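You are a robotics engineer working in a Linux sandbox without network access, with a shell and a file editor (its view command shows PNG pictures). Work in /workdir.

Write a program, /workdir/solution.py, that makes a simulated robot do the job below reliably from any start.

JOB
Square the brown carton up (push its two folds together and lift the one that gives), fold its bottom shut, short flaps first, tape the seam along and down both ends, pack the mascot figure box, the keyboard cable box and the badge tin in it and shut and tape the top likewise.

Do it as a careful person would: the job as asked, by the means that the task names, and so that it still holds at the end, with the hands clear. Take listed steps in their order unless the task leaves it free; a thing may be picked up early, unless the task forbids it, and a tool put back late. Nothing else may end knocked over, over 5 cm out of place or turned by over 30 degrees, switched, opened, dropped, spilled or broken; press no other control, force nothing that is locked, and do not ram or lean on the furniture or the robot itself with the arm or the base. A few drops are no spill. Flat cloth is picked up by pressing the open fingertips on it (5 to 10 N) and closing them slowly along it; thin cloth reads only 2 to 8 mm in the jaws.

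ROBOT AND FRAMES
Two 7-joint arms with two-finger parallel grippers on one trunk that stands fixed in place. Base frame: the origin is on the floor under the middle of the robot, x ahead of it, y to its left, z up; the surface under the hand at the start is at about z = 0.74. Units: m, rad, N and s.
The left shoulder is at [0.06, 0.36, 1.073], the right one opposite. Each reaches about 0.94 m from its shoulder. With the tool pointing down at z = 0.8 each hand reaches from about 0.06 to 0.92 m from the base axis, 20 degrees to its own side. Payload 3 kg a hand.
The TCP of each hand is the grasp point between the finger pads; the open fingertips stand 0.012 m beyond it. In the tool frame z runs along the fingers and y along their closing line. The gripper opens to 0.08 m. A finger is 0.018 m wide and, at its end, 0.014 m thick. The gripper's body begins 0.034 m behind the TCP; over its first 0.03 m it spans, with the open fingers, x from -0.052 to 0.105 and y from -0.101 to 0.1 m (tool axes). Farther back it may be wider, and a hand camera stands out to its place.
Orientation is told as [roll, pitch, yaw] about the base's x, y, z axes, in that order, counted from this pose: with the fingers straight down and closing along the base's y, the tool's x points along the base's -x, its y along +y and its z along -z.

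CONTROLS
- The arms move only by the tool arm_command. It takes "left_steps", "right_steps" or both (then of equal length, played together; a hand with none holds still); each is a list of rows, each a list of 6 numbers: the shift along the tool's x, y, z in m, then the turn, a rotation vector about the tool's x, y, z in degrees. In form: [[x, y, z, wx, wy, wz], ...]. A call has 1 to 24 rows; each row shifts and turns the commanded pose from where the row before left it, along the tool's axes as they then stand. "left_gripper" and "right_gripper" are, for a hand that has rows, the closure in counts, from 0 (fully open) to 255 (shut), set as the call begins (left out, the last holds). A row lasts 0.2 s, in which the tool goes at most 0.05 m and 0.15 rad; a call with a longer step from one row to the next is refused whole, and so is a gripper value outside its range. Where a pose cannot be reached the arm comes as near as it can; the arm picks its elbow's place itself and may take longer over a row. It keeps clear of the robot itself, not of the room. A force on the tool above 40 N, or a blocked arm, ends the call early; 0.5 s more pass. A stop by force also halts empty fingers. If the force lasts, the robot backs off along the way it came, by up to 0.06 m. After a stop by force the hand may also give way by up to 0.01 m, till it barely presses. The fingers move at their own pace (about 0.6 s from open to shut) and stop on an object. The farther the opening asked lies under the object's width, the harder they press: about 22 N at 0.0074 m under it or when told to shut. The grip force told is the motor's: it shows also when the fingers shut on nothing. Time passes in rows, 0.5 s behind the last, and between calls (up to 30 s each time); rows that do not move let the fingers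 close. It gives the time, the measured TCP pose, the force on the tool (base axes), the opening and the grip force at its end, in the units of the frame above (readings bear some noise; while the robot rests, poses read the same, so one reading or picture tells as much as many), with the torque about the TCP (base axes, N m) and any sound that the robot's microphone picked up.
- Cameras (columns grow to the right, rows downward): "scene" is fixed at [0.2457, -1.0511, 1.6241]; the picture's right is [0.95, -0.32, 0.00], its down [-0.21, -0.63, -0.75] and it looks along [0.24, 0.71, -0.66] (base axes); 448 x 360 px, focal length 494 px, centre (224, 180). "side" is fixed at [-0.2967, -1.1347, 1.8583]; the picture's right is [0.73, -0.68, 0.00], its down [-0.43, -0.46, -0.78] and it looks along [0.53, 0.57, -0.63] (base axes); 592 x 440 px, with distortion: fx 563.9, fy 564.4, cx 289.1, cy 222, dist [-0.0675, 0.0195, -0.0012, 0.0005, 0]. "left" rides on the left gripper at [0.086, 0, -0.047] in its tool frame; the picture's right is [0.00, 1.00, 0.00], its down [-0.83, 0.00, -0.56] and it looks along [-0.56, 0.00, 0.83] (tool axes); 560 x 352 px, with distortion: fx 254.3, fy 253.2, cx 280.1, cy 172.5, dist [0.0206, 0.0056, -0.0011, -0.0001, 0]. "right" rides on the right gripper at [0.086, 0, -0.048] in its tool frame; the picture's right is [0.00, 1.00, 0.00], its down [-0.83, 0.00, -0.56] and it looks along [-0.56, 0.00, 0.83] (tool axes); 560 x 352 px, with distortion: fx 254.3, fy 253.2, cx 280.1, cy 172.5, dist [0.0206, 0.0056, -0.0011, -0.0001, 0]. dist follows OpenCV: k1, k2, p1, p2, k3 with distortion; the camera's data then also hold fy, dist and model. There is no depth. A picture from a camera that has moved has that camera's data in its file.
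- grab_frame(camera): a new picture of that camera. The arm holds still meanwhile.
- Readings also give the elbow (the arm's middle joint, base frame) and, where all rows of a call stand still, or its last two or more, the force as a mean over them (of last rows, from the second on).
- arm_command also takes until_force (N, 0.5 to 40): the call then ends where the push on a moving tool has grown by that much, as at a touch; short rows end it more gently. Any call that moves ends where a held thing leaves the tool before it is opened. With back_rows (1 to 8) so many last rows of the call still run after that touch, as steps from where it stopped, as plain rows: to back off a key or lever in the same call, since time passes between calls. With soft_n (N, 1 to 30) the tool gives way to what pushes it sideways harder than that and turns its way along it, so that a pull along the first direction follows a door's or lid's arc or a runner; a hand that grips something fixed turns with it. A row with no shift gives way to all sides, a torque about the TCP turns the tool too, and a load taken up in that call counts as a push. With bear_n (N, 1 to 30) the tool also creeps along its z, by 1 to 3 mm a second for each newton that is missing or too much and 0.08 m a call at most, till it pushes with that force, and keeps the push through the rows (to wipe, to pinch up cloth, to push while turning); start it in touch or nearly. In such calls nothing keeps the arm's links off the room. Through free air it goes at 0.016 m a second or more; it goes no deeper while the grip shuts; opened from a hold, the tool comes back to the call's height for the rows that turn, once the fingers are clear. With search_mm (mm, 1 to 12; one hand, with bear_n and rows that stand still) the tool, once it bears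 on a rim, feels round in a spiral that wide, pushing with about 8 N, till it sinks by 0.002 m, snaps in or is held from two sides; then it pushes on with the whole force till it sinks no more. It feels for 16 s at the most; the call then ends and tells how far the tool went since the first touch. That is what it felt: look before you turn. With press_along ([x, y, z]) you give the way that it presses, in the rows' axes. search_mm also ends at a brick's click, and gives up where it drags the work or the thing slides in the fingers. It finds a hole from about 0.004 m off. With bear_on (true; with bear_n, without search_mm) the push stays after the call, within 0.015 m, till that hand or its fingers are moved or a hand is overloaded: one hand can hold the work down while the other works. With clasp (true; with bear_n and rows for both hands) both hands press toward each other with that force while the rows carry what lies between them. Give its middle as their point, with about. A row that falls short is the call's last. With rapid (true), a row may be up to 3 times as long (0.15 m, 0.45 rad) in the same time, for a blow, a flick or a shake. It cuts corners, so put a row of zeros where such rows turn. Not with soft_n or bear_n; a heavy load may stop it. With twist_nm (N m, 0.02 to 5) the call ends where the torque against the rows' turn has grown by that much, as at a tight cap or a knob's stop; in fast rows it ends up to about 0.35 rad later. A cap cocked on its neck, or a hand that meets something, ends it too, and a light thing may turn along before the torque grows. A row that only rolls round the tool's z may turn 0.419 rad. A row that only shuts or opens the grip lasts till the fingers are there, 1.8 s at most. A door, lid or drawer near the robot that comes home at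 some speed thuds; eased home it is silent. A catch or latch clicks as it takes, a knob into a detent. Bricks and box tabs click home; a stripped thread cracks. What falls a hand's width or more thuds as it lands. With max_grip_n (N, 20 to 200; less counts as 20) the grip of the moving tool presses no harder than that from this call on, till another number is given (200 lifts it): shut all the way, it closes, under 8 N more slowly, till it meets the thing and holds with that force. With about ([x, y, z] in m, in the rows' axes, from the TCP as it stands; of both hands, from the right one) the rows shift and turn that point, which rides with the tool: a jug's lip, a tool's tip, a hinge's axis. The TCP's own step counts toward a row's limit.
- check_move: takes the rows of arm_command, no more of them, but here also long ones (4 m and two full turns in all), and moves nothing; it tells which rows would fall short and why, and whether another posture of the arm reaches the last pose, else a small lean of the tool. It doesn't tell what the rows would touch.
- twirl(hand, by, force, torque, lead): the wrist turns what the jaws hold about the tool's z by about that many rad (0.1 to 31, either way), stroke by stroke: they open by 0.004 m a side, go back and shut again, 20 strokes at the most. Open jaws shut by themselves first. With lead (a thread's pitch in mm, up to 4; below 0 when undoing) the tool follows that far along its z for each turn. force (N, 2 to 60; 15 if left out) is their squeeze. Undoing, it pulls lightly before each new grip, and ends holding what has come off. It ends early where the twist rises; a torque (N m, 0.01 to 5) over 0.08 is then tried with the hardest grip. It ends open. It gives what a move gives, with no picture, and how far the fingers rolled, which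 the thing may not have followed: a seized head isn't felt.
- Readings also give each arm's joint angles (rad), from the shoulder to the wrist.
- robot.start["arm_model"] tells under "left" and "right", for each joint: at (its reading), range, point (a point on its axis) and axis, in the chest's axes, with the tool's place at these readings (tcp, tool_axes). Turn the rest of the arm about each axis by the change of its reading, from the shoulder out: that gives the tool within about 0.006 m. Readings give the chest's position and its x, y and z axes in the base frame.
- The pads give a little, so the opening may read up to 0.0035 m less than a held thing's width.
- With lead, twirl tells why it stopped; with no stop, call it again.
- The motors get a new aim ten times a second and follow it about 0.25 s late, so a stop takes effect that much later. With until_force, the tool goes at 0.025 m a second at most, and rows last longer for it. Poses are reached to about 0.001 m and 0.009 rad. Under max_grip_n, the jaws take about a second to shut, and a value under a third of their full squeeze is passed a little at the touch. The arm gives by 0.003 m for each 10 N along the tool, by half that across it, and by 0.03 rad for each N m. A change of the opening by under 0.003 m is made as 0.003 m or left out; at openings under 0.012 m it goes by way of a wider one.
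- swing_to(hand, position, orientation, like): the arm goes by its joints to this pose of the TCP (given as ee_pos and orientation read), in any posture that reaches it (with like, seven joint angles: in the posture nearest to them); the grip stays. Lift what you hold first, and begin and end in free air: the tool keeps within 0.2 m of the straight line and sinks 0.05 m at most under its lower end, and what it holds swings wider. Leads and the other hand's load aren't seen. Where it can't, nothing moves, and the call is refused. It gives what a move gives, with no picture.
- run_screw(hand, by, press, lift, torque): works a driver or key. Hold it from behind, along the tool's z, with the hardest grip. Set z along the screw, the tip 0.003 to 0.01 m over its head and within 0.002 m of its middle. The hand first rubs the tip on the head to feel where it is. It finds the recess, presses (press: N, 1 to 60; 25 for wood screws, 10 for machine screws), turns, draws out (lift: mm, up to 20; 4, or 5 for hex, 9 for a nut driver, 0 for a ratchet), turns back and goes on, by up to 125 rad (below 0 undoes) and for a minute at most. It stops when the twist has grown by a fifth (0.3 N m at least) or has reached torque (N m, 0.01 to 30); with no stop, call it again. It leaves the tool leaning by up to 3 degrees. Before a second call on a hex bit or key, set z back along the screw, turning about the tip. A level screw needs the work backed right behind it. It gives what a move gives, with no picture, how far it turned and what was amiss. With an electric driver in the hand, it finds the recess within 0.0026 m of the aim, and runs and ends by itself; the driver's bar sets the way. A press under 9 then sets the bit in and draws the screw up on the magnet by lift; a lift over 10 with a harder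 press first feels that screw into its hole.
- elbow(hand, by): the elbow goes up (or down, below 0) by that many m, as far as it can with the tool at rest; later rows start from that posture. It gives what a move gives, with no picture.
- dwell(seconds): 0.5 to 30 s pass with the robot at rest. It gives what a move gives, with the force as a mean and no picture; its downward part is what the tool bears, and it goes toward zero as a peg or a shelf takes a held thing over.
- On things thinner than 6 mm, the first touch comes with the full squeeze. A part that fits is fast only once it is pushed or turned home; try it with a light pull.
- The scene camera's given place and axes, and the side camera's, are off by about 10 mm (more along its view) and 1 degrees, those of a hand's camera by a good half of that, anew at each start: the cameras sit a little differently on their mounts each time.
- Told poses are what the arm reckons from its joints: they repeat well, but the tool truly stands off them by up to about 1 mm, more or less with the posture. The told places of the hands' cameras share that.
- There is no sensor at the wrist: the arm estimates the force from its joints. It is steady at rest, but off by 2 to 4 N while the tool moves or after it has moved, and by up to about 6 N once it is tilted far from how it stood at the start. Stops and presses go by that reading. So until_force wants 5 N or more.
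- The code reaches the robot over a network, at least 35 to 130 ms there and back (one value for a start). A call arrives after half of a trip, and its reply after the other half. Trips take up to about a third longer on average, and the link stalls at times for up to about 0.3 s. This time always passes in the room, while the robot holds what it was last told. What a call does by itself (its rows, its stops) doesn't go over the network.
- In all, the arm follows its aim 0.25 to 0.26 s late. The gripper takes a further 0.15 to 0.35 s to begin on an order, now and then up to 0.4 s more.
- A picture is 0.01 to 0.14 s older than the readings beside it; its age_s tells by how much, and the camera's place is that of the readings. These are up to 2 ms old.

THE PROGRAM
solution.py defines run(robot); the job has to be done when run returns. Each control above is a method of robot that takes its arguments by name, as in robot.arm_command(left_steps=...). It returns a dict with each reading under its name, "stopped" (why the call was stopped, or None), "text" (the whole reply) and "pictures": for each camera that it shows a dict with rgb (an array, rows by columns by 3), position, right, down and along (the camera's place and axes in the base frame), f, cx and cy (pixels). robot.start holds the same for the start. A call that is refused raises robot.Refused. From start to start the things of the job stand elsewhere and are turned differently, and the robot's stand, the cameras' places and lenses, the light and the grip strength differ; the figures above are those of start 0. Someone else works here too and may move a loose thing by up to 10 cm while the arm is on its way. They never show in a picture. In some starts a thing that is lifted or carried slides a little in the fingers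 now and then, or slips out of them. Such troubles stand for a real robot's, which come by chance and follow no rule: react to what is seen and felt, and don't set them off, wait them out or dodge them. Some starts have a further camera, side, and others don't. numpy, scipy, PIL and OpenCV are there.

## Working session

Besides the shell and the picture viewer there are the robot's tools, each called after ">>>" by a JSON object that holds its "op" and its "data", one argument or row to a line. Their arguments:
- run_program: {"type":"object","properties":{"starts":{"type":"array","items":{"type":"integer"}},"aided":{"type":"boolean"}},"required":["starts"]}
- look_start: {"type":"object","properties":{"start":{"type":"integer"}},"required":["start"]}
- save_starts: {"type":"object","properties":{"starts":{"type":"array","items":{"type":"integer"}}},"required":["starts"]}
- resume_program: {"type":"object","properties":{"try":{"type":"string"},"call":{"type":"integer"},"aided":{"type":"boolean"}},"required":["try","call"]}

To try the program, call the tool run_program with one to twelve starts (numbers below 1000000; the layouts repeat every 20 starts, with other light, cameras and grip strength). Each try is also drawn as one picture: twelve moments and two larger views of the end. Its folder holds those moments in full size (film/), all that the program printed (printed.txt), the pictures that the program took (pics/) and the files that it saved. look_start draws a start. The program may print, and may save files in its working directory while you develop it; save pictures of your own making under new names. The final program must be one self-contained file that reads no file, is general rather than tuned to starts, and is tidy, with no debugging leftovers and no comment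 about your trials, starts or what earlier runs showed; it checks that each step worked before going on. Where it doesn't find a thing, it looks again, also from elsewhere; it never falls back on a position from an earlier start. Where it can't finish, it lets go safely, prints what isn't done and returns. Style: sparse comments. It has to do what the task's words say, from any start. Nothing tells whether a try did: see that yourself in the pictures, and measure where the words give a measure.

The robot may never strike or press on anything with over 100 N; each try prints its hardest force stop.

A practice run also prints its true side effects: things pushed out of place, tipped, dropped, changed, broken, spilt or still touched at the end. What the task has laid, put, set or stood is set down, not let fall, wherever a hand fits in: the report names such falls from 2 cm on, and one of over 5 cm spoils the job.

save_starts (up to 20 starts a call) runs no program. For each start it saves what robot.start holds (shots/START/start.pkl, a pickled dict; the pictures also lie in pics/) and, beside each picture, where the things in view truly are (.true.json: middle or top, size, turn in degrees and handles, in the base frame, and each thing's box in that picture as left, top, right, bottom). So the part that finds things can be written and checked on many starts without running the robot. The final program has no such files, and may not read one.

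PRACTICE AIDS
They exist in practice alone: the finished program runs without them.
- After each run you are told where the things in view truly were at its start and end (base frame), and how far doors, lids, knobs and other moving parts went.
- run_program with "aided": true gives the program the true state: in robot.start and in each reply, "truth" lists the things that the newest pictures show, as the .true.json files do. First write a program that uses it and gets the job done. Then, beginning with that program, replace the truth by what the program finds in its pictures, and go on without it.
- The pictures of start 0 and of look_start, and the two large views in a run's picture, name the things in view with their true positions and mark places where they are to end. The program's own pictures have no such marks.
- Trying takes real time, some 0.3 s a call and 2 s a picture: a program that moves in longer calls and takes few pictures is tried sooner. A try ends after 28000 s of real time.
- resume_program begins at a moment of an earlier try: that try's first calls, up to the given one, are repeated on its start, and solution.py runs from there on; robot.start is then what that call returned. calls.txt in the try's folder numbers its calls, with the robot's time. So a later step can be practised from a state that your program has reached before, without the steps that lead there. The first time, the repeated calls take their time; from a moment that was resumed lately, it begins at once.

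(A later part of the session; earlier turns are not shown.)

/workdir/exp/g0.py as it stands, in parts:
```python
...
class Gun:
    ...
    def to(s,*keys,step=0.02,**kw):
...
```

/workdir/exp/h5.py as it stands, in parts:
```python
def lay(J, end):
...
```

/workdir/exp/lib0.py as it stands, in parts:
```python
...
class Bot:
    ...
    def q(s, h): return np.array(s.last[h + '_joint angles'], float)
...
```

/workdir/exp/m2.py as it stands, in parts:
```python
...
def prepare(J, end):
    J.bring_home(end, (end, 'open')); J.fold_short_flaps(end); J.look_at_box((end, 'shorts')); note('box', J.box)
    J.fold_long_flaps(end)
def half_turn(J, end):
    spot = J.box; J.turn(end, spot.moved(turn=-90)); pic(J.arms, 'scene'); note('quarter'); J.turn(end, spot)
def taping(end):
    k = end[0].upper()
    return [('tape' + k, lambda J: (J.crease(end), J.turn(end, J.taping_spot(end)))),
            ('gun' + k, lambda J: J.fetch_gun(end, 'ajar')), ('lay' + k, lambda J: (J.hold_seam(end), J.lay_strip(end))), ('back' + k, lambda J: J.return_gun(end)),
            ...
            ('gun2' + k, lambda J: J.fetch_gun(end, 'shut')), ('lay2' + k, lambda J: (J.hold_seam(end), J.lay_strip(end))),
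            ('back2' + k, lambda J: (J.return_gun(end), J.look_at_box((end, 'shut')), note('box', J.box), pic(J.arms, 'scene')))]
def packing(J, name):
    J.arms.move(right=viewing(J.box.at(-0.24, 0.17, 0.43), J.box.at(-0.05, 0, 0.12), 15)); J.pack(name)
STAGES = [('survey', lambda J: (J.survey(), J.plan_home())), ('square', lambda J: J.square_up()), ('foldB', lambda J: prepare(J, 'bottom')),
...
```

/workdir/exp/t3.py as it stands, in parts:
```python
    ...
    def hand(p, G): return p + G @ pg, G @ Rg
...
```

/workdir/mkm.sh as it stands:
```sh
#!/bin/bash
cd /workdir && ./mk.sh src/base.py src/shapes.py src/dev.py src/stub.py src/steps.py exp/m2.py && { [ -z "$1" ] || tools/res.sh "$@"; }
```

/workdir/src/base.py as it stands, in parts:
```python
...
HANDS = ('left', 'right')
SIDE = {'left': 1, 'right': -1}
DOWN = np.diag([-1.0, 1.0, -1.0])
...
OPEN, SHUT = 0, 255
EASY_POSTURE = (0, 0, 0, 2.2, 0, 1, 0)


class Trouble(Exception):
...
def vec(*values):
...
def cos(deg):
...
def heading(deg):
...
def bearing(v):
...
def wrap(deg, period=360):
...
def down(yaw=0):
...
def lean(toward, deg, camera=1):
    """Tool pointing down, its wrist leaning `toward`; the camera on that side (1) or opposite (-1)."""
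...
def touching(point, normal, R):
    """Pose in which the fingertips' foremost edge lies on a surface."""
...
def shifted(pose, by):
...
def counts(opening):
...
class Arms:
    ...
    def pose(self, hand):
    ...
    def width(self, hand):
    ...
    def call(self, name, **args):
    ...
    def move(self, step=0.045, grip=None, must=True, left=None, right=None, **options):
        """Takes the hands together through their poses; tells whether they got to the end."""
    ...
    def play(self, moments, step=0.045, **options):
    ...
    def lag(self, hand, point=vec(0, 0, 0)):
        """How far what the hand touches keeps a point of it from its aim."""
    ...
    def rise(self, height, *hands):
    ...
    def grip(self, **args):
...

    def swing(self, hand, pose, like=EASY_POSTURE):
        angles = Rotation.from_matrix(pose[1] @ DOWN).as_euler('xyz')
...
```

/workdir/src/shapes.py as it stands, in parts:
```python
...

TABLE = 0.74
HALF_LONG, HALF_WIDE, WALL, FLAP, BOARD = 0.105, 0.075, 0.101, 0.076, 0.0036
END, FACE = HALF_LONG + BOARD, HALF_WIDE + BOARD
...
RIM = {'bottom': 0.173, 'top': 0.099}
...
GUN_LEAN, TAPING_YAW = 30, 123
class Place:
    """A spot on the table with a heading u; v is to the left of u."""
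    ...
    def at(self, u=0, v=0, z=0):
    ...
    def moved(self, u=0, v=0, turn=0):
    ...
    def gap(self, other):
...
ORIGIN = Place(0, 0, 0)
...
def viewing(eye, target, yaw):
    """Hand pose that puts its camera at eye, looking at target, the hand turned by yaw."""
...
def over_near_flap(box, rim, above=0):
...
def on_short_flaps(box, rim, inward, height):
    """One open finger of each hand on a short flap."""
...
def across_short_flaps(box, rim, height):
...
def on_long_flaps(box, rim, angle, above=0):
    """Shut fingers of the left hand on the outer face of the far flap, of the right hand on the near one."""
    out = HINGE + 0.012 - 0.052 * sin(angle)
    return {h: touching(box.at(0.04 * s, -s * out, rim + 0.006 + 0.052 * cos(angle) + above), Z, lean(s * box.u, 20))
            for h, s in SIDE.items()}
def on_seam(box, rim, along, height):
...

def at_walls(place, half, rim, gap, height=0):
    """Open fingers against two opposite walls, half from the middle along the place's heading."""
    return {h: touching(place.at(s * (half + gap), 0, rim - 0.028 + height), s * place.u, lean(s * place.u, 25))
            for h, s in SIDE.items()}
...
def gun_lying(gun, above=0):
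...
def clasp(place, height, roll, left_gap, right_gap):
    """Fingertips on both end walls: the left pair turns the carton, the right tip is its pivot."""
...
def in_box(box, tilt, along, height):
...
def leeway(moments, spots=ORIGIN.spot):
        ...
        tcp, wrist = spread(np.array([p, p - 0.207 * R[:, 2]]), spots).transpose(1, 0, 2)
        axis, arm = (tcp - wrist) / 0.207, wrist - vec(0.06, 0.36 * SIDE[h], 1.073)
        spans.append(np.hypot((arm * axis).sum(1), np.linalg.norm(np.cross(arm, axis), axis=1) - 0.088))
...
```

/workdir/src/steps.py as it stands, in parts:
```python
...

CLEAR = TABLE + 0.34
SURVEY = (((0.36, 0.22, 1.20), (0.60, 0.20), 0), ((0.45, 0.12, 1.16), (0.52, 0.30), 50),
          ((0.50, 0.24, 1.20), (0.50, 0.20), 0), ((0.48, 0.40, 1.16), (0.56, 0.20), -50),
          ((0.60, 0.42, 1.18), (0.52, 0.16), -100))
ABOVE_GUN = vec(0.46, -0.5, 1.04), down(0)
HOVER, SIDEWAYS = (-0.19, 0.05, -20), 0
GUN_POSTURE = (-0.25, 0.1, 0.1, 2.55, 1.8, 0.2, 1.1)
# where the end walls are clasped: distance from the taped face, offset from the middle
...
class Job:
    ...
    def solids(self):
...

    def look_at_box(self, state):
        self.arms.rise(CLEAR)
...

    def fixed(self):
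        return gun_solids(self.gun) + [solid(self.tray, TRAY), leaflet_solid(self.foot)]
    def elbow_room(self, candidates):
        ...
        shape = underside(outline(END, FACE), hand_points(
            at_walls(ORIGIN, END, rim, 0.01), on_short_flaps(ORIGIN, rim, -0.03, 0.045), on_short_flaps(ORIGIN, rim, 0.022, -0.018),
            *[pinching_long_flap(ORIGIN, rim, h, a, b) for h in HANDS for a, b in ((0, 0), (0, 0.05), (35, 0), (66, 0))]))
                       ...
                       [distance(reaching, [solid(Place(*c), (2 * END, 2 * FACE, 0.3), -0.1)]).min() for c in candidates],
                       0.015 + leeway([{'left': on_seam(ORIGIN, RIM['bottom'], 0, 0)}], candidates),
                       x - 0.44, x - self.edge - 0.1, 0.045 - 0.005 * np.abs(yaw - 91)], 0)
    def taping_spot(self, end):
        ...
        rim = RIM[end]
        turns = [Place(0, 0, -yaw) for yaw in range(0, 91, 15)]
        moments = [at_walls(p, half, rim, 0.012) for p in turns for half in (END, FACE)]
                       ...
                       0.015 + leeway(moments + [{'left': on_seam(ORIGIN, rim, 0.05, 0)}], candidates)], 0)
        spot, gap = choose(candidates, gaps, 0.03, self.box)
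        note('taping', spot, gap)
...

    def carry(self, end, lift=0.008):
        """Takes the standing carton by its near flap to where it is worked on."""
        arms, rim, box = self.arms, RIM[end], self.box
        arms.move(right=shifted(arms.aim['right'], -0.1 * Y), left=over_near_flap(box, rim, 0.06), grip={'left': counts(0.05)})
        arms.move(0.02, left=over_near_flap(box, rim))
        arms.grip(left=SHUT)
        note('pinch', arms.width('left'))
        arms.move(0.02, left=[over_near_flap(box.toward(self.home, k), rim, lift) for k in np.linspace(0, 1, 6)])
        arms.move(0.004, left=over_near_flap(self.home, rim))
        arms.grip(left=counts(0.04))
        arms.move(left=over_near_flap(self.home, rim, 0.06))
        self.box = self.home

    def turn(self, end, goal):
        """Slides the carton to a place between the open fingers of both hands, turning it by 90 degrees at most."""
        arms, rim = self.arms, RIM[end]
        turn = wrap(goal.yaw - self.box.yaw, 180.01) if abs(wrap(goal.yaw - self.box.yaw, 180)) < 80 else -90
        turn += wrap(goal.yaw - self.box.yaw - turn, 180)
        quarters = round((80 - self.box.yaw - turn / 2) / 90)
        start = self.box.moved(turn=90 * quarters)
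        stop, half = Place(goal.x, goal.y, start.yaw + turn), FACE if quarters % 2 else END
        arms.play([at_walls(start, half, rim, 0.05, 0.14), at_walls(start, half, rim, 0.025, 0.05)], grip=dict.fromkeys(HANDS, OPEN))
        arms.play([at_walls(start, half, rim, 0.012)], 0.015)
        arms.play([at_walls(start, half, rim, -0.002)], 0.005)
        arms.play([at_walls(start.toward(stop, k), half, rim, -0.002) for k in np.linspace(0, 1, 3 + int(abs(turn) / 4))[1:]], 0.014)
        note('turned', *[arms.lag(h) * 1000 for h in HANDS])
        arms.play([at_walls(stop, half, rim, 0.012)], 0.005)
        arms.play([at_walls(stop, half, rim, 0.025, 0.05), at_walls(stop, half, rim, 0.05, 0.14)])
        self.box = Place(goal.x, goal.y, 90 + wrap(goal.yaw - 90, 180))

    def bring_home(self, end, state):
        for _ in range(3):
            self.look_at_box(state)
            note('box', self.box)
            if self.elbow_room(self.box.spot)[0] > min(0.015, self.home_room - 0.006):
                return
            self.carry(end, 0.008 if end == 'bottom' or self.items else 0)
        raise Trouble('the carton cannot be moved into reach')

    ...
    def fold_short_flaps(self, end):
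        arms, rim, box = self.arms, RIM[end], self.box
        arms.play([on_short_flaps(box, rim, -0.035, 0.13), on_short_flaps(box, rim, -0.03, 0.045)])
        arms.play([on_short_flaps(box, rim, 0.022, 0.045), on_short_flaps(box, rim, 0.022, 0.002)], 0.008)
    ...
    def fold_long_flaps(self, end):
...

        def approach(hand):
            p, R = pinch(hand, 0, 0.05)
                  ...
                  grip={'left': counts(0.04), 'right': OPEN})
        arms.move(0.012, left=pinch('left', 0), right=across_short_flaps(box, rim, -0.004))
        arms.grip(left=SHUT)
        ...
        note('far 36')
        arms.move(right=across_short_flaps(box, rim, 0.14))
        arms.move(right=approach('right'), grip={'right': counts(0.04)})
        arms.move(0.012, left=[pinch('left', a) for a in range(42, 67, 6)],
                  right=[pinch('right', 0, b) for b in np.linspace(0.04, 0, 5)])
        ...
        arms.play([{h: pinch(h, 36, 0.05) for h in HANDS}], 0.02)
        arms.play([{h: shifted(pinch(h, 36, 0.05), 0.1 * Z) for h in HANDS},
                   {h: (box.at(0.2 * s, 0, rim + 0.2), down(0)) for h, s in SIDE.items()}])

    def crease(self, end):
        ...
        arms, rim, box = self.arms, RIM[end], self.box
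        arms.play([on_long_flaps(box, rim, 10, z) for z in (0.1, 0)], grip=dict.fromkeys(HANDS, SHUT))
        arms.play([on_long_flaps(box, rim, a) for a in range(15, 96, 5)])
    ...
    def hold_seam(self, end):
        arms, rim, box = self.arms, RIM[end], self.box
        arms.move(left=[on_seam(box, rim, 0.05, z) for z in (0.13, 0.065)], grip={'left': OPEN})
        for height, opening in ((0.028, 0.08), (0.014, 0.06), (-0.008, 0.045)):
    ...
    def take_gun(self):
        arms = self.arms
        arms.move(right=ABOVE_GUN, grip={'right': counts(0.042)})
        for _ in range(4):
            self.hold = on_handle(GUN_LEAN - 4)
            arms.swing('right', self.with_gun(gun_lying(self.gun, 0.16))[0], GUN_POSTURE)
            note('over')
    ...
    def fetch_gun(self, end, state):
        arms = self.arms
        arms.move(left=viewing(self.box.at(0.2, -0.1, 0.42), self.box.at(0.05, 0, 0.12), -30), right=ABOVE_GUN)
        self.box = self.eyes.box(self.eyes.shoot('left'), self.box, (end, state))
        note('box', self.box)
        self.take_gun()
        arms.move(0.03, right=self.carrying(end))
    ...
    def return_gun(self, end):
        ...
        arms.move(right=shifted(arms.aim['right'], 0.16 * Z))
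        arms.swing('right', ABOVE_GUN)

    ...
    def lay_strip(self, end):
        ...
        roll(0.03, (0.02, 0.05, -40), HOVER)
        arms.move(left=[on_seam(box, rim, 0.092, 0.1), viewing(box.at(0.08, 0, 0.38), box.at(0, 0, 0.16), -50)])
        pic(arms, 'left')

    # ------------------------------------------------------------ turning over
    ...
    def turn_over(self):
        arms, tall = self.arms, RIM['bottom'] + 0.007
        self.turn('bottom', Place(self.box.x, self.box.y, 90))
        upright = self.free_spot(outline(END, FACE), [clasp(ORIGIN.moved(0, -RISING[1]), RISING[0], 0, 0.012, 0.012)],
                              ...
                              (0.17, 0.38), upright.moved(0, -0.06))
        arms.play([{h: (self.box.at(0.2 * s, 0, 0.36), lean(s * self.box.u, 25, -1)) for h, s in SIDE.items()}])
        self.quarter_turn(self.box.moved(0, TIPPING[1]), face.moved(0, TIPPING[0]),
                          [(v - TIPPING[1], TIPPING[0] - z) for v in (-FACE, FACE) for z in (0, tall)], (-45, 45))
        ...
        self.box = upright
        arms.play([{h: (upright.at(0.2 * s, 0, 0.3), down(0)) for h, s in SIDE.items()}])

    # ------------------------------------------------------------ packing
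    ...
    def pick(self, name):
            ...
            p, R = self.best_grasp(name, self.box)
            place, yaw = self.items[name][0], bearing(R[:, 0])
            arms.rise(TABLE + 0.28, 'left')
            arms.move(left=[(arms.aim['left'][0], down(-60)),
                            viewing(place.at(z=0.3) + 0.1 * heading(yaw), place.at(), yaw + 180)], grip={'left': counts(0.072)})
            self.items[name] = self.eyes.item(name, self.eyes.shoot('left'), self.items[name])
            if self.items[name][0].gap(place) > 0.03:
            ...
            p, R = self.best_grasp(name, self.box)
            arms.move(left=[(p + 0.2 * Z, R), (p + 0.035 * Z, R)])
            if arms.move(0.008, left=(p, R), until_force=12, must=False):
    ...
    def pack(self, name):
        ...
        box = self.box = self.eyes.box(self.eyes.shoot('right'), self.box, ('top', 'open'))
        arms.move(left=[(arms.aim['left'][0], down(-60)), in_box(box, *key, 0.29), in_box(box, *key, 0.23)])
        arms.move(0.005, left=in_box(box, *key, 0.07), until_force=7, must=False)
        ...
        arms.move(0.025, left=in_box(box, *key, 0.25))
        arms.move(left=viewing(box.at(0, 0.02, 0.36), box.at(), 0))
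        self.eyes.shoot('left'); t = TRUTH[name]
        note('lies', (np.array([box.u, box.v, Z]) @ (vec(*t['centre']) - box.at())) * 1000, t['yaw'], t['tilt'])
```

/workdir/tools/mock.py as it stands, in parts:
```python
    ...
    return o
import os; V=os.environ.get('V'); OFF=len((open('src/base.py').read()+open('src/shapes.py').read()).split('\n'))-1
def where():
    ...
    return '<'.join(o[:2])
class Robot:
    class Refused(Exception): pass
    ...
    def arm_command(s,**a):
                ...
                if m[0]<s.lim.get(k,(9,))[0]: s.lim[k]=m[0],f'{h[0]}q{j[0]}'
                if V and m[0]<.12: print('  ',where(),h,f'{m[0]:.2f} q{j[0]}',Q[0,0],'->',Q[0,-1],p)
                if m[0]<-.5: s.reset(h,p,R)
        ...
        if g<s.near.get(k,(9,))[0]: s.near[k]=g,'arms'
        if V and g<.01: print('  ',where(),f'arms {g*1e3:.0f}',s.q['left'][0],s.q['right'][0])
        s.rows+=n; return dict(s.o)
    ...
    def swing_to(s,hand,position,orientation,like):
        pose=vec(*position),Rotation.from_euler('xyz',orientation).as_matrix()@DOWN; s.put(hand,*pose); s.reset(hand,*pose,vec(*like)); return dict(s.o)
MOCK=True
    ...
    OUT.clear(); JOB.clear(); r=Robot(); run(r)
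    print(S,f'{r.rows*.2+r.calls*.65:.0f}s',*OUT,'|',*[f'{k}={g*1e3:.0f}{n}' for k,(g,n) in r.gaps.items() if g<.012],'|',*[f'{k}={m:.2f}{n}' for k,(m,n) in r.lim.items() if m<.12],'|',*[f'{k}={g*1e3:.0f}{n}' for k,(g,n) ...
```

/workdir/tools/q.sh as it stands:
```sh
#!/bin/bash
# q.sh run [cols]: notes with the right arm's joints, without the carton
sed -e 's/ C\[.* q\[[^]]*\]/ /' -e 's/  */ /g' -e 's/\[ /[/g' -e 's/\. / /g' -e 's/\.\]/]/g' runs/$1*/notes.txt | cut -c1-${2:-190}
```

```bash
cd /workdir && python3 - <<'E'
s=open('src/base.py').read()
s=s.replace("EASY_POSTURE = (0, 0, 0, 2.2, 0, 1, 0)\n","SHOULDER = {h: np.array([0.06, 0.36 * s, 1.073]) for h, s in SIDE.items()}\nTABLE, CLEAR = 0.74, 1.08\n")
a=s.index('    def swing(')
s=s[:a]+'''    def swing(self, hand, pose, wrist=None):
        """Goes by the joints, so as to arrive with the elbow up and the wrist as asked or unwound."""
        toward = bearing(pose[0] - SHOULDER[hand])
        spin = wrap(SIDE[hand] * (bearing(-pose[1][:, 0]) - toward) + 45) - 45
        like = (-SIDE[hand] * np.radians(toward), 0.2, 0, 2.2, *(wrist or (0, 0.9, np.radians(spin))))
        try:
            reply = self.call('swing_to', hand=hand, position=pose[0].tolist(), like=[float(v) for v in like],
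                              orientation=Rotation.from_matrix(pose[1] @ DOWN).as_euler('xyz').tolist())
        except self.robot.Refused as e:
            note('REFUSED', hand, e)
            return self.move(**{hand: pose})
        self.aim[hand] = self.pose(hand) if reply['stopped'] else pose
        if reply['stopped']:
            raise Trouble(reply['stopped'])

    def travel(self, wrist=None, grip=None, **poses):
        """Up clear of everything, across and down to the poses."""
        self.rise(CLEAR, *poses)
        for h in sorted(poses, key=lambda h: SIDE[h] * (self.aim[h][0] - poses[h][0])[1]):
            self.swing(h, (vec(*poses[h][0][:2], max(poses[h][0][2], CLEAR)), poses[h][1]), wrist)
        if grip or any(p[2] < CLEAR for p, _ in poses.values()):
            self.move(grip=grip, **poses)
'''
open('src/base.py','w').write(s)

s=open('src/shapes.py').read()
s=s.replace("TABLE = 0.74\n","")
s=s.replace('''def at_walls(place, half, rim, gap, height=0):''','''def at_walls(place, half, rim, slant, gap, height=0):''')
s=s.replace("rim - 0.028 + height), s * place.u, lean(s * place.u, 25))","rim - 0.028 + height), s * place.u, lean(s * place.u, slant))")
s=s.replace("wrist - vec(0.06, 0.36 * SIDE[h], 1.073)","wrist - SHOULDER[h]")
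s=s.replace("touching(box.at(0.04 * s, -s * out, rim + 0.006 + 0.052 * cos(angle) + above), Z, lean(s * box.u, 20))","touching(box.at(0.055 * s, -s * out, rim + 0.006 + 0.052 * cos(angle) + above), Z, lean(s * box.u, 22))")
open('src/shapes.py','w').write(s)

s=open('src/steps.py').read()
def rep(a,b,n=1):
    global s
    assert s.count(a)>=1,a
    s=s.replace(a,b)
def block(a,b,new):
    global s
    i=s.index(a); j=s.index(b,i); s=s[:i]+new+s[j:]
rep("CLEAR = TABLE + 0.34\n","")
rep("ABOVE_GUN = vec(0.46, -0.5, 1.04), down(0)\n","PARKED = {'left': (vec(0.42, 0.25, CLEAR), down(-20)), 'right': (vec(0.46, -0.52, CLEAR), down(20))}\n")
rep("GUN_POSTURE = (-0.25, 0.1, 0.1, 2.55, 1.8, 0.2, 1.1)","GUN_WRIST, PINCH_WRIST = (1.8, 0.2, 1.1), (1.7, 0.8, 0.3)")
block("    def look_at_box(","    def fixed(",'''    def look_at_box(self, state, hands=HANDS):
        for _ in range(2):
            spot = Place(self.box.x, self.box.y, 90)
            self.arms.travel(grip=dict.fromkeys(hands, OPEN), **{
                h: viewing(spot.at(0.22 * SIDE[h], 0.11, 0.42), spot.at(0.04 * SIDE[h], 0, 0.1), -58 * SIDE[h]) for h in hands})
            before, self.box = self.box, self.eyes.box(self.eyes.shoot(*hands), self.box, state)
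            note('box', self.box)
            if self.box.gap(before) < 0.06:
                break

''')
rep("at_walls(ORIGIN, END, rim, 0.01), on_short","at_walls(ORIGIN, END, rim, 25, 0.01), on_short")
rep("0.015 + leeway([{'left': on_seam(ORIGIN, RIM['bottom'], 0, 0)}], candidates),","0.02 + leeway([{'left': in_box(ORIGIN, 20, 0.017, 0.25)}, on_long_flaps(ORIGIN, RIM['bottom'], 10, 0.08)], candidates),")
block("        turns = [Place(0, 0, -yaw)","        spot, gap = choose(candidates, gaps, 0.03",'''        moments = [at_walls(Place(0, 0, yaw - TAPING_YAW), half, rim, 0, 0.012) for yaw in range(45, 136, 15) for half in (END, FACE)]
        shape = underside([ORIGIN.at() + np.hypot(END, FACE) * heading(a) for a in range(0, 360, 8)],
                          hand_points(at_walls(ORIGIN, END, rim, 25, 0.012), *moments))
        candidates = spots((0.44, 0.58), self.gun.y + vec(0.23, 0.43), (TAPING_YAW,))
        gaps = np.min([room(shape, candidates, self.solids()), candidates[:, 0] - self.edge - 0.1,
                       0.03 + leeway(moments + [{'left': on_seam(ORIGIN, rim, 0.05, 0.08)}], candidates)], 0)
''')
block("    def carry(","    def bring_home(",'''    def carry(self, end, lift=0.008):
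        """Takes the standing carton by its near flap to where it is worked on."""
        arms, rim, box = self.arms, RIM[end], self.box
        arms.travel(right=PARKED['right'], left=over_near_flap(box, rim, 0.06), grip={'left': counts(0.05)})
        arms.move(0.02, left=over_near_flap(box, rim))
        arms.grip(left=SHUT)
        note('pinch', arms.width('left'))
        arms.move(0.02, left=[over_near_flap(box.toward(self.home, k), rim, lift) for k in np.linspace(0, 1, 6)])
        arms.move(0.004, left=over_near_flap(self.home, rim))
        arms.grip(left=counts(0.04))
        arms.move(left=over_near_flap(self.home, rim, 0.06))
        self.box = self.home

    def turn(self, end, to, by, slant=0):
        """Slides the carton to a spot between the open fingers of both hands, and turns it by an angle."""
        arms, rim = self.arms, RIM[end]
        quarters = round((90 - self.box.yaw - by / 2) / 90)
        start, half = self.box.moved(turn=90 * quarters), FACE if quarters % 2 else END
        stop = Place(to.x, to.y, start.yaw + by)

        def hands(place, *offsets):
            return at_walls(place, half, rim, slant, *offsets)

        arms.travel(**hands(start, 0.025, 0.12), grip=dict.fromkeys(HANDS, OPEN))
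        arms.play([hands(start, 0.02, 0.05), hands(start, 0.014)], 0.02)
        arms.play([hands(start, -0.002)], 0.005)
        arms.play([hands(start.toward(stop, k), -0.002) for k in np.linspace(0, 1, 3 + int(abs(by) / 4))[1:]], 0.014)
        note('turned', *[arms.lag(h) * 1000 for h in HANDS])
        arms.play([hands(stop, 0.012)], 0.005)
        arms.play([hands(stop, 0.02, 0.05), hands(stop, 0.025, 0.12)])
        self.box = Place(to.x, to.y, 90 + wrap(self.box.yaw + by - 90, 180))

    def turn_round(self, end):
        spot = self.box
        for by in (135 - spot.yaw, 90, TAPING_YAW - 45):
            self.turn(end, spot, by)

''')
rep("            note('box', self.box)\n            if self.elbow_room","            if self.elbow_room")
rep("arms.play([on_short_flaps(box, rim, -0.035, 0.13), on_short_flaps(box, rim, -0.03, 0.045)])","arms.travel(**on_short_flaps(box, rim, -0.035, 0.13))\n        arms.play([on_short_flaps(box, rim, -0.03, 0.045)])")
block("        def approach(hand):","        arms.move(0.012, left=pinch('left', 0)",'''        arms.travel(PINCH_WRIST, {'left': counts(0.04)}, left=pinch('left', 0, 0.05))
        arms.travel(grip={'right': OPEN}, right=across_short_flaps(box, rim, 0.05))
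''')
rep("""        arms.move(right=across_short_flaps(box, rim, 0.14))
        arms.move(right=approach('right'), grip={'right': counts(0.04)})
""","""        arms.move(right=[across_short_flaps(box, rim, 0.12), shifted(across_short_flaps(box, rim, 0.18), -0.1 * box.u)])
        arms.travel((0.3, 0.6, 0.3), {'right': counts(0.04)}, right=pinch('right', 0, 0.05))
""")
rep("""        arms.play([{h: shifted(pinch(h, 36, 0.05), 0.1 * Z) for h in HANDS},
                   {h: (box.at(0.2 * s, 0, rim + 0.2), down(0)) for h, s in SIDE.items()}])
""","")
rep("arms.play([on_long_flaps(box, rim, 10, z) for z in (0.1, 0)], grip=dict.fromkeys(HANDS, SHUT))","arms.travel(**on_long_flaps(box, rim, 10), grip=dict.fromkeys(HANDS, SHUT))")
rep("arms.move(left=[on_seam(box, rim, 0.05, z) for z in (0.13, 0.065)], grip={'left': OPEN})","arms.travel(left=on_seam(box, rim, 0.05, 0.065), grip={'left': OPEN})")
rep("arms.move(right=ABOVE_GUN, grip={'right': counts(0.042)})\n","arms.travel(right=PARKED['right'], grip={'right': counts(0.042)})\n")
rep("gun_lying(self.gun, 0.16))[0], GUN_POSTURE)","gun_lying(self.gun, 0.16))[0], GUN_WRIST)")
block("        arms.move(left=viewing(self.box.at(0.2, -0.1, 0.42)","        self.take_gun()","        self.look_at_box((end, state))\n")
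rep("arms.swing('right', ABOVE_GUN)","arms.swing('right', PARKED['right'])")
rep("""        arms.move(left=[on_seam(box, rim, 0.092, 0.1), viewing(box.at(0.08, 0, 0.38), box.at(0, 0, 0.16), -50)])
        pic(arms, 'left')
""","""        arms.move(left=[on_seam(box, rim, 0.092, 0.03), on_seam(box, rim, 0.14, 0.13)])
        pic(arms, 'left')
""")
rep("self.turn('bottom', Place(self.box.x, self.box.y, 90))","self.turn('bottom', self.box, 90 - self.box.yaw)")
rep("""        arms.play([{h: (self.box.at(0.2 * s, 0, 0.36), lean(s * self.box.u, 25, -1)) for h, s in SIDE.items()}])
""","""        start = clasp(self.box.moved(0, TIPPING[1]), 0.25, -45, 0.03, 0.03)
        arms.travel((1.5, 0.8, 1.2), left=start['left'])
        arms.travel((0.3, 0.6, 0.3), right=start['right'])
""")
rep("""        arms.play([{h: (upright.at(0.2 * s, 0, 0.3), down(0)) for h, s in SIDE.items()}])
""","")
block("            arms.rise(TABLE + 0.28, 'left')","            self.items[name] = self.eyes.item","            arms.travel(left=(p + 0.2 * Z, R), grip={'left': counts(0.072)})\n")
rep("            place, yaw = self.items[name][0], bearing(R[:, 0])\n","            place = self.items[name][0]\n")
rep("arms.move(left=[(p + 0.2 * Z, R), (p + 0.035 * Z, R)])","arms.move(left=[(p + 0.12 * Z, R), (p + 0.035 * Z, R)])")
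rep("arms.move(left=[(arms.aim['left'][0], down(-60)), in_box(box, *key, 0.29), in_box(box, *key, 0.23)])","arms.move(left=[(arms.aim['left'][0], down(-60)), in_box(box, *key, 0.27), in_box(box, *key, 0.23)])")
rep("        arms.move(left=viewing(box.at(0, 0.02, 0.36), box.at(), 0))\n","        arms.move(left=in_box(box, 0, 0.03, 0.27))\n")
open('src/steps.py','w').write(s)

s=open('exp/m2.py').read()
block("def half_turn(","def taping(","")
rep("half_turn(J, end)","(J.turn_round(end), pic(J.arms, 'scene'))")
rep("J.turn(end, J.taping_spot(end))","J.turn(end, J.taping_spot(end), TAPING_YAW - J.box.yaw, 25)")
rep("; note('box', J.box)\n","\n"); rep(" note('box', J.box),","")
rep("J.arms.move(right=viewing(J.box.at(-0.24","J.arms.travel(right=viewing(J.box.at(-0.24")
open('exp/m2.py','w').write(s)
s=open('tools/mock.py').read()
rep("""s.put(hand,*pose); s.reset(hand,*pose,vec(*like)); return dict(s.o)""","""s.put(hand,*pose); q0=s.q[hand]; s.reset(hand,*pose,vec(*like)); s.calls+=4
        Q=q0+np.linspace(0,1,12)[:,None]*(s.q[hand]-q0); tcp=jacv(ARM[hand],Q)[1]; o=s.q['left' if hand=='right' else 'right'].repeat(12,0)
        dev=np.linalg.norm(tcp-np.linspace(tcp[0],tcp[-1],12),axis=1).max(); sink=min(tcp[0,2],tcp[-1,2])-tcp[:,2].min(); g=between_arms(*((Q,o) if hand=='left' else (o,Q))).min()
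        if np.linalg.norm(tcp[-1]-pose[0])>.01: dev=9
        if dev>.18 or sink>.045 or g<0: flag('swing '+hand[0],-max(dev-.18,sink-.045,-g),f'dev{dev:.2f} sink{sink:.2f} gap{g:.2f} {q0[0]}->{s.q[hand][0]}')
        if os.environ.get('W') and os.environ['W'] in where(): print(S,where(),hand,s.q[hand][0])
        return dict(s.o)""")
rep("if V and m[0]<.12: print('  ',where(),h,f'{m[0]:.2f} q{j[0]}',Q[0,0],'->',Q[0,-1],p)","if m[0]<.12: flag(f'{h[0]} q{j[0]}',m[0],f'{Q[0,0]}->{Q[0,-1]} {p}')")
rep("if V and g<.01: print('  ',where(),f'arms {g*1e3:.0f}',s.q['left'][0],s.q['right'][0])","if g<0: flag('arms',g,f\"{s.q['left'][0]} {s.q['right'][0]}\")")
rep("class Robot:","FLAGS={}\ndef flag(what,v,more): FLAGS.setdefault(where()+' '+what,[]).append((v,S,more))\nclass Robot:")
i=s.index("    print(S,f'{r.rows")
s=s[:i]+"""    if V!='0': print(S,f'{r.rows*.2+r.calls*.65:.0f}s',*OUT,'|',*[f'{k}={g*1e3:.0f}{n}' for k,(g,n) in r.gaps.items() if g<.008],'|',*[f'{k}={g*1e3:.0f}{n}' for k,(g,n) in r.near.items() if g<.015 and n!='arms'])
pickle.dump(FLAGS,open(f'/tmp/flags{os.environ.get("J",0)}.pkl','wb'))
"""
open('tools/mock.py','w').write(s)
open('tools/mm.sh','w').write('''#!/bin/bash
# mm.sh starts...: mock on two cores, flags merged (V=0 hides the plans)
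cd /workdir; a=(); b=(); i=0; for s in "$@"; do if ((i++%2)); then b+=($s); else a+=($s); fi; done
export OMP_NUM_THREADS=1 OPENBLAS_NUM_THREADS=1
J=0 python3 tools/mock.py ${M:-exp/m2.py} ${a[@]} > /tmp/a 2>&1 & J=1 python3 tools/mock.py ${M:-exp/m2.py} ${b[@]} > /tmp/b 2>&1; wait; cat /tmp/a /tmp/b | cut -c1-300
python3 - <<'P'
import pickle,re
F={}
for j in (0,1):
    for k,v in pickle.load(open(f'/tmp/flags{j}.pkl','rb')).items(): F.setdefault(k,[]).extend(v)
for k,v in sorted(F.items()):
    w=min(v); print(k,sorted({x[1] for x in v}),f'{w[0]:.3f} S{w[1]}',re.sub(r' +',' ',w[2]).replace('[ ','['))
P
''')
E
chmod +x tools/mm.sh; time tools/mm.sh 0 2 10 1
```

```text
0 829s home (0.50,-0.19,88) 21 slide (0.58,-0.24,-85) stand (0.51,-0.21,-95) 24 taping (0.50,-0.22,123) 31 flip (0.49,-0.19,87) 15 flip (0.62,-0.23,77) 23 taping (0.50,-0.22,123) 31 | slide=3r:roll square_up=5r:roll |
10 845s home (0.49,-0.09,91) 35 stand (0.48,-0.10,-100) 21 taping (0.49,-0.09,123) 37 flip (0.46,-0.08,87) 19 flip (0.52,-0.10,97) 24 taping (0.51,-0.06,123) 34 | |
2 848s home (0.50,-0.14,91) 15 slide (0.37,-0.15,-85) stand (0.36,-0.14,-105) 20 taping (0.50,-0.13,123) 45 flip (0.53,-0.09,87) 20 flip (0.47,-0.21,87) 18 taping (0.49,-0.13,123) 32 | slide=3r:roll square_up=1r:roll |
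1 844s home (0.54,-0.10,91) 39 stand (0.52,-0.12,-100) 30 taping (0.54,-0.10,123) 45 flip (0.53,-0.10,82) 20 flip (0.59,-0.12,87) 19 taping (0.54,-0.09,123) 36 | |
crease:269 l q3 [10] -9.000 S10 [-0.93 0.27 1.33 2.42 1.78 0.81 -0.08]->[-1.48 0.29 1.92 2.41 1.67 0.74 0.13] [0.52 0.05 1.08]
crease:269 swing l [10] -0.004 S10 dev0.05 sink0.05 gap0.17 [-1.48 0.29 1.92 2.41 1.67 0.74 0.12]->[0.57 0.17 0.04 1.9 0.4 0.88 -1.17]
fold_long_flaps:252 arms [10] -0.002 S10 [-0.56 0.75 1.05 2.25 1.86 0.57 -0.47] [0.58 0.22 0.01 2.47 -0.01 0.45 0.58]
fold_long_flaps:254 arms [0, 1, 2, 10] -0.008 S0 [1.45 0.55 -0.9 2.13 2.24 1.19 0.13] [0.31 -0.45 -0.13 2.44 -0.06 1.15 0.25]
look_at_box:70<bring_home:223 swing l [0, 1, 2, 10] -0.081 S2 dev0.15 sink0.13 gap0.12 [-0.54 1.01 1.24 1.76 0.41 1.88 -0.4 ]->[0.95 -0.41 0.02 2.38 0.01 1.18 -0.05]
pack:447 l q6 [2] -9.000 S2 [1.83 -0.74 -1.02 2.44 2.62 -0.92 -3.49]->[3.63 -1.34 -1.84 0.63 2.31 -1.55 -2.06] [0.46 -0.15 0.97]
pick:427<pack:444 l q4 [2] 0.009 S2 [0.64 -0.86 -0.23 2.93 0.26 0.89 -1.29]->[0.7 -0.72 -0.29 3.03 0.32 0.65 -1.39] [0.32 0.18 0.98]
pick:427<pack:444 swing l [0] -0.029 S0 dev0.09 sink0.07 gap0.05 [0.04 0.95 1.35 1.31 -0.62 1.66 1.23]->[0.46 -0.12 -0.04 2.15 -0.11 1.41 -0.32]
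pick:432<pack:444 l q4 [2] -0.093 S2 [0.79 -0.59 -0.36 3.07 0.39 0.49 -1.48]->[2.33 -0.29 -1.74 2.87 1.47 0.08 -2.51] [0.32 0.18 0.81]
pick:432<pack:444 l q7 [0] 0.016 S0 [-0.35 -0.18 0.85 2.75 -1.08 0.04 1.43]->[-0.64 0.64 1.1 2.58 -2.1 0.68 2.06] [0.42 0.11 0.81]
pick:433<pack:444 l q7 [0] -0.112 S0 [0.65 0.36 0.07 2.41 -1.5 0.26 2.06]->[0.66 0.45 0.06 2.36 -1.63 0.26 2.19] [0.4 0.01 0.78]
pick:434<pack:444 l q7 [0] -0.112 S0 [0.64 0.45 0.08 2.36 -1.63 0.27 2.19]->[0.62 0.45 0.09 2.36 -1.64 0.27 2.19] [0.4 0.01 0.78]
pick:435<pack:444 l q6 [2] -0.343 S2 [2.23 -0.75 -1.68 2.74 1.84 -0.37 -3.06]->[1.86 -0.86 -1.04 2.46 2.57 -0.92 -3.57] [0.32 0.18 1.05]
pick:435<pack:444 l q7 [0] 0.100 S0 [0.61 0.31 0.11 2.44 -1.43 0.27 1.98]->[0.61 -0.27 0.23 2.53 -0.39 0.6 1.03] [0.4 0.01 1.05]
turn:207<turn_round:219 arms [0, 1, 2, 10] -0.026 S0 [1.26 0.22 -0.34 1.77 0.08 1.16 0.12] [-0.16 -0.09 0.26 2.15 0.03 1.08 -2.27]
turn:207<turn_round:219 swing l [0, 1, 2, 10] -0.075 S0 dev0.02 sink0.00 gap-0.08 [1.26 0.22 -0.34 1.77 0.08 1.16 0.12]->[0.73 0.59 0.01 1.21 -0.01 1.35 -1.62]
turn:207<turn_round:219 swing r [0, 1, 2, 10] -0.035 S0 dev0.01 sink0.00 gap-0.03 [-0.06 -0.03 0.12 2.08 0. 1.09 -2.29]->[0.17 -0.59 -0.01 2.61 -0.01 1.12 -0.62]
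turn:210<turn_round:219 arms [0, 2] -0.016 S0 [1.14 0.51 -0.21 1.83 0.14 0.81 0.07] [0.18 0.15 -0.03 2.38 0.01 0.61 -2.21]
turn:212<turn_round:219 arms [0] -0.008 S0 [1.15 0.47 -0.21 1.89 0.14 0.79 0.08] [0.17 0.17 -0.04 2.35 0.01 0.61 -2.24]
real	0m22.905s
user	0m43.757s
sys	0m0.376s
```

```bash
cd /workdir && cat tools/lay.py | head -20; python3 - <<'E'
import sys; sys.path.insert(0,'tools'); import lay, numpy as np
D={}
for S in range(20):
    T=lay.things(S); e=lay.edge(S); y0=T['purple lead']['centre'][1]-.345
    for n,t in T.items():
        if n.startswith('brown') or 'centre' not in t: continue
        D.setdefault(n,[]).append((t['centre'][0]-e,t['centre'][1]-y0,t['centre'][2],*t.get('size',[0,0,0])))
for n,v in D.items():
    v=np.array(v)*1e3; print(n,len(v),v[:,:3].min(0).round(),v[:,:3].max(0).round(),v[0,3:].round())
for S in range(20):
    T=lay.things(S); e=lay.edge(S); y0=T['purple lead']['centre'][1]-.345
    print(S,f'{e:.2f} {y0:.2f}',*[f"({(T[n]['centre'][0]-e)*1e3:.0f},{(T[n]['centre'][1]-y0)*1e3:.0f},{T[n]['yaw']:.0f})" for n in('mascot figure box','keyboard cable box','badge tin')])
E
```

```text
import json,glob,sys,numpy as np
sys.path.insert(0,'tools')
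from PIL import Image,ImageDraw
import map as M0
def folder(s): return glob.glob(f'runs/04[789]_start{s}')[0]
def things(s):
    T=M0.things(s)
    for l in open(folder(s)+'/truth.jsonl'):
        for t in json.loads(l)['things'] or []: T[t['name']]=t
    return T
def edge(s): return round(things(s)['purple lead']['centre'][0]-0.305,3)
if __name__=='__main__':
  for s in range(20):
    T=things(s); t=T['brown carton inside']; a=np.radians(t['yaw']);A=np.array([np.cos(a),np.sin(a)]);B=np.array([-A[1],A[0]]);c=np.array(t['top'][:2])+.045*B+.075*A
    g=T['red tape gun']; b=T['keyboard cable box']; l=T.get('carton leaflet'); y0=T['purple lead']['centre'][1]-.345; e=edge(s)
    o=np.array([e,y0])
    f=lambda p:'(%4.0f,%4.0f)'%tuple((np.array(p[:2])-o)*1000)
    print(f"{s:2d} edge {e:.2f} y0 {y0:5.2f} flat {f(c)} {t['yaw']:5.0f} gun {f(g['centre'])} {g['yaw']:3.0f} board {f(b['centre'])} {b['yaw']:5.0f}", f"leaf {f(l['centre'])} {l['yaw']:.0f} {l['size']}" if l else '')
mascot figure box 20 [ 72.  49. 767.] [367. 292. 767.] [110.  52.  42.]
keyboard cable box 20 [111.  82. 762.] [304. 203. 762.] [100.  50.  32.]
badge tin 20 [ 66.  65. 761.] [399. 265. 761.] [54. 54. 30.]
prize board 20 [111.  82. 743.] [304. 203. 743.] [150. 300.   6.]
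purple lead 20 [305. 345. 743.] [305. 345. 743.] [0. 0. 0.]
red tape gun 20 [ 166. -497.  769.] [ 226. -440.  769.] [307. 125.  58.]
blue lead 16 [384. 345. 743.] [384. 345. 743.] [0. 0. 0.]
purple plug 12 [284. 484. 745.] [326. 485. 745.] [18. 11. 49.]
purple t-shirt 18 [ 413. -662.  784.] [ 413. -661.  784.] [0. 0. 0.]
blue plug 8 [364. 495. 747.] [406. 495. 747.] [14. 14. 70.]
field recorder 5 [530. 235. 770.] [530. 235. 770.] [110. 100.  61.]
carton leaflet 8 [ 480. -311.  873.] [ 542. -198.  873.] [420. 193. 265.]
headphone amp 6 [530. 365. 777.] [530. 365. 777.] [ 90. 100.  74.]
0 0.35 -0.05 (95,57,174) (111,150,170) (127,244,170)
1 0.40 0.05 (209,144,95) (304,146,91) (399,148,91)
2 0.25 0.05 (72,92,88) (166,82,84) (260,72,84)
3 0.35 0.00 (259,124,-84) (164,120,-88) (69,117,-88)
4 0.25 0.00 (262,142,-83) (167,137,-87) (73,131,-87)
5 0.25 0.00 (155,78,-158) (126,168,-162) (97,259,-162)
6 0.40 -0.05 (335,112,-90) (240,118,-94) (145,125,-94)
7 0.30 -0.10 (283,129,-90) (188,136,-94) (94,143,-94)
8 0.30 0.00 (367,139,-80) (273,130,-84) (178,120,-84)
9 0.30 -0.05 (289,113,-87) (194,115,-91) (99,117,-91)
10 0.35 0.10 (122,274,16) (143,181,12) (163,88,12)
11 0.40 0.05 (296,114,-92) (202,123,-96) (107,132,-96)
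12 0.25 -0.05 (252,145,-73) (159,124,-77) (66,103,-77)
13 0.35 0.05 (130,255,4) (131,160,0) (131,65,0)
14 0.40 0.00 (264,101,-98) (171,120,-102) (78,139,-102)
15 0.25 -0.05 (156,279,11) (169,185,7) (181,90,7)
16 0.30 0.10 (178,112,87) (272,102,84) (367,91,84)
17 0.35 0.00 (192,49,-176) (191,144,-179) (190,239,-179)
18 0.35 0.05 (138,76,-170) (128,171,-174) (118,265,-174)
19 0.35 0.00 (163,292,-17) (129,203,-21) (95,114,-21)
```

```bash
cd /workdir && cat tools/last.py; ls runs/047_start1/pics | head -30; python3 - <<'E'
import cv2,glob,numpy as np
fs=[sorted(glob.glob(f'runs/047_start{s}/pics/*_left.png'))[k] for s,k in ((1,1),(1,2),(2,1),(0,2))]
im=[cv2.imread(f) for f in fs]; cv2.imwrite('v/a.png',np.vstack([np.hstack(im[:2]),np.hstack(im[2:])]))
E
```

```text
import sys,glob,os; sys.path.insert(0,'tools')
from mont import mont
from PIL import Image
# last.py n cols scale [filter] [run]
n,cols,sc=int(sys.argv[1]),int(sys.argv[2]),float(sys.argv[3]); flt=sys.argv[4] if len(sys.argv)>4 else ''
run=sorted(glob.glob('runs/'+(sys.argv[5] if len(sys.argv)>5 else '')+'*'))[-1]
fs=sorted(f for f in glob.glob(run+'/pics/*.png') if flt in os.path.basename(f))[-n:]
ims=[Image.open(f).convert('RGB').rotate(180) if ('left' in f or 'right' in f) else Image.open(f).convert('RGB') for f in fs]
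mont(ims,'v/a.png',cols,sc,[f.split('/')[-1] for f in fs])
000_left.json
000_left.png
000_right.json
000_right.png
000_scene.json
000_scene.png
000_side.json
000_side.png
003_left.json
003_left.png
004_right.json
004_right.png
007_left.json
007_left.png
008_right.json
008_right.png
010_left.json
010_left.png
011_right.json
011_right.png
013_left.json
013_left.png
014_right.json
014_right.png
017_left.json
017_left.png
018_right.json
018_right.png
```

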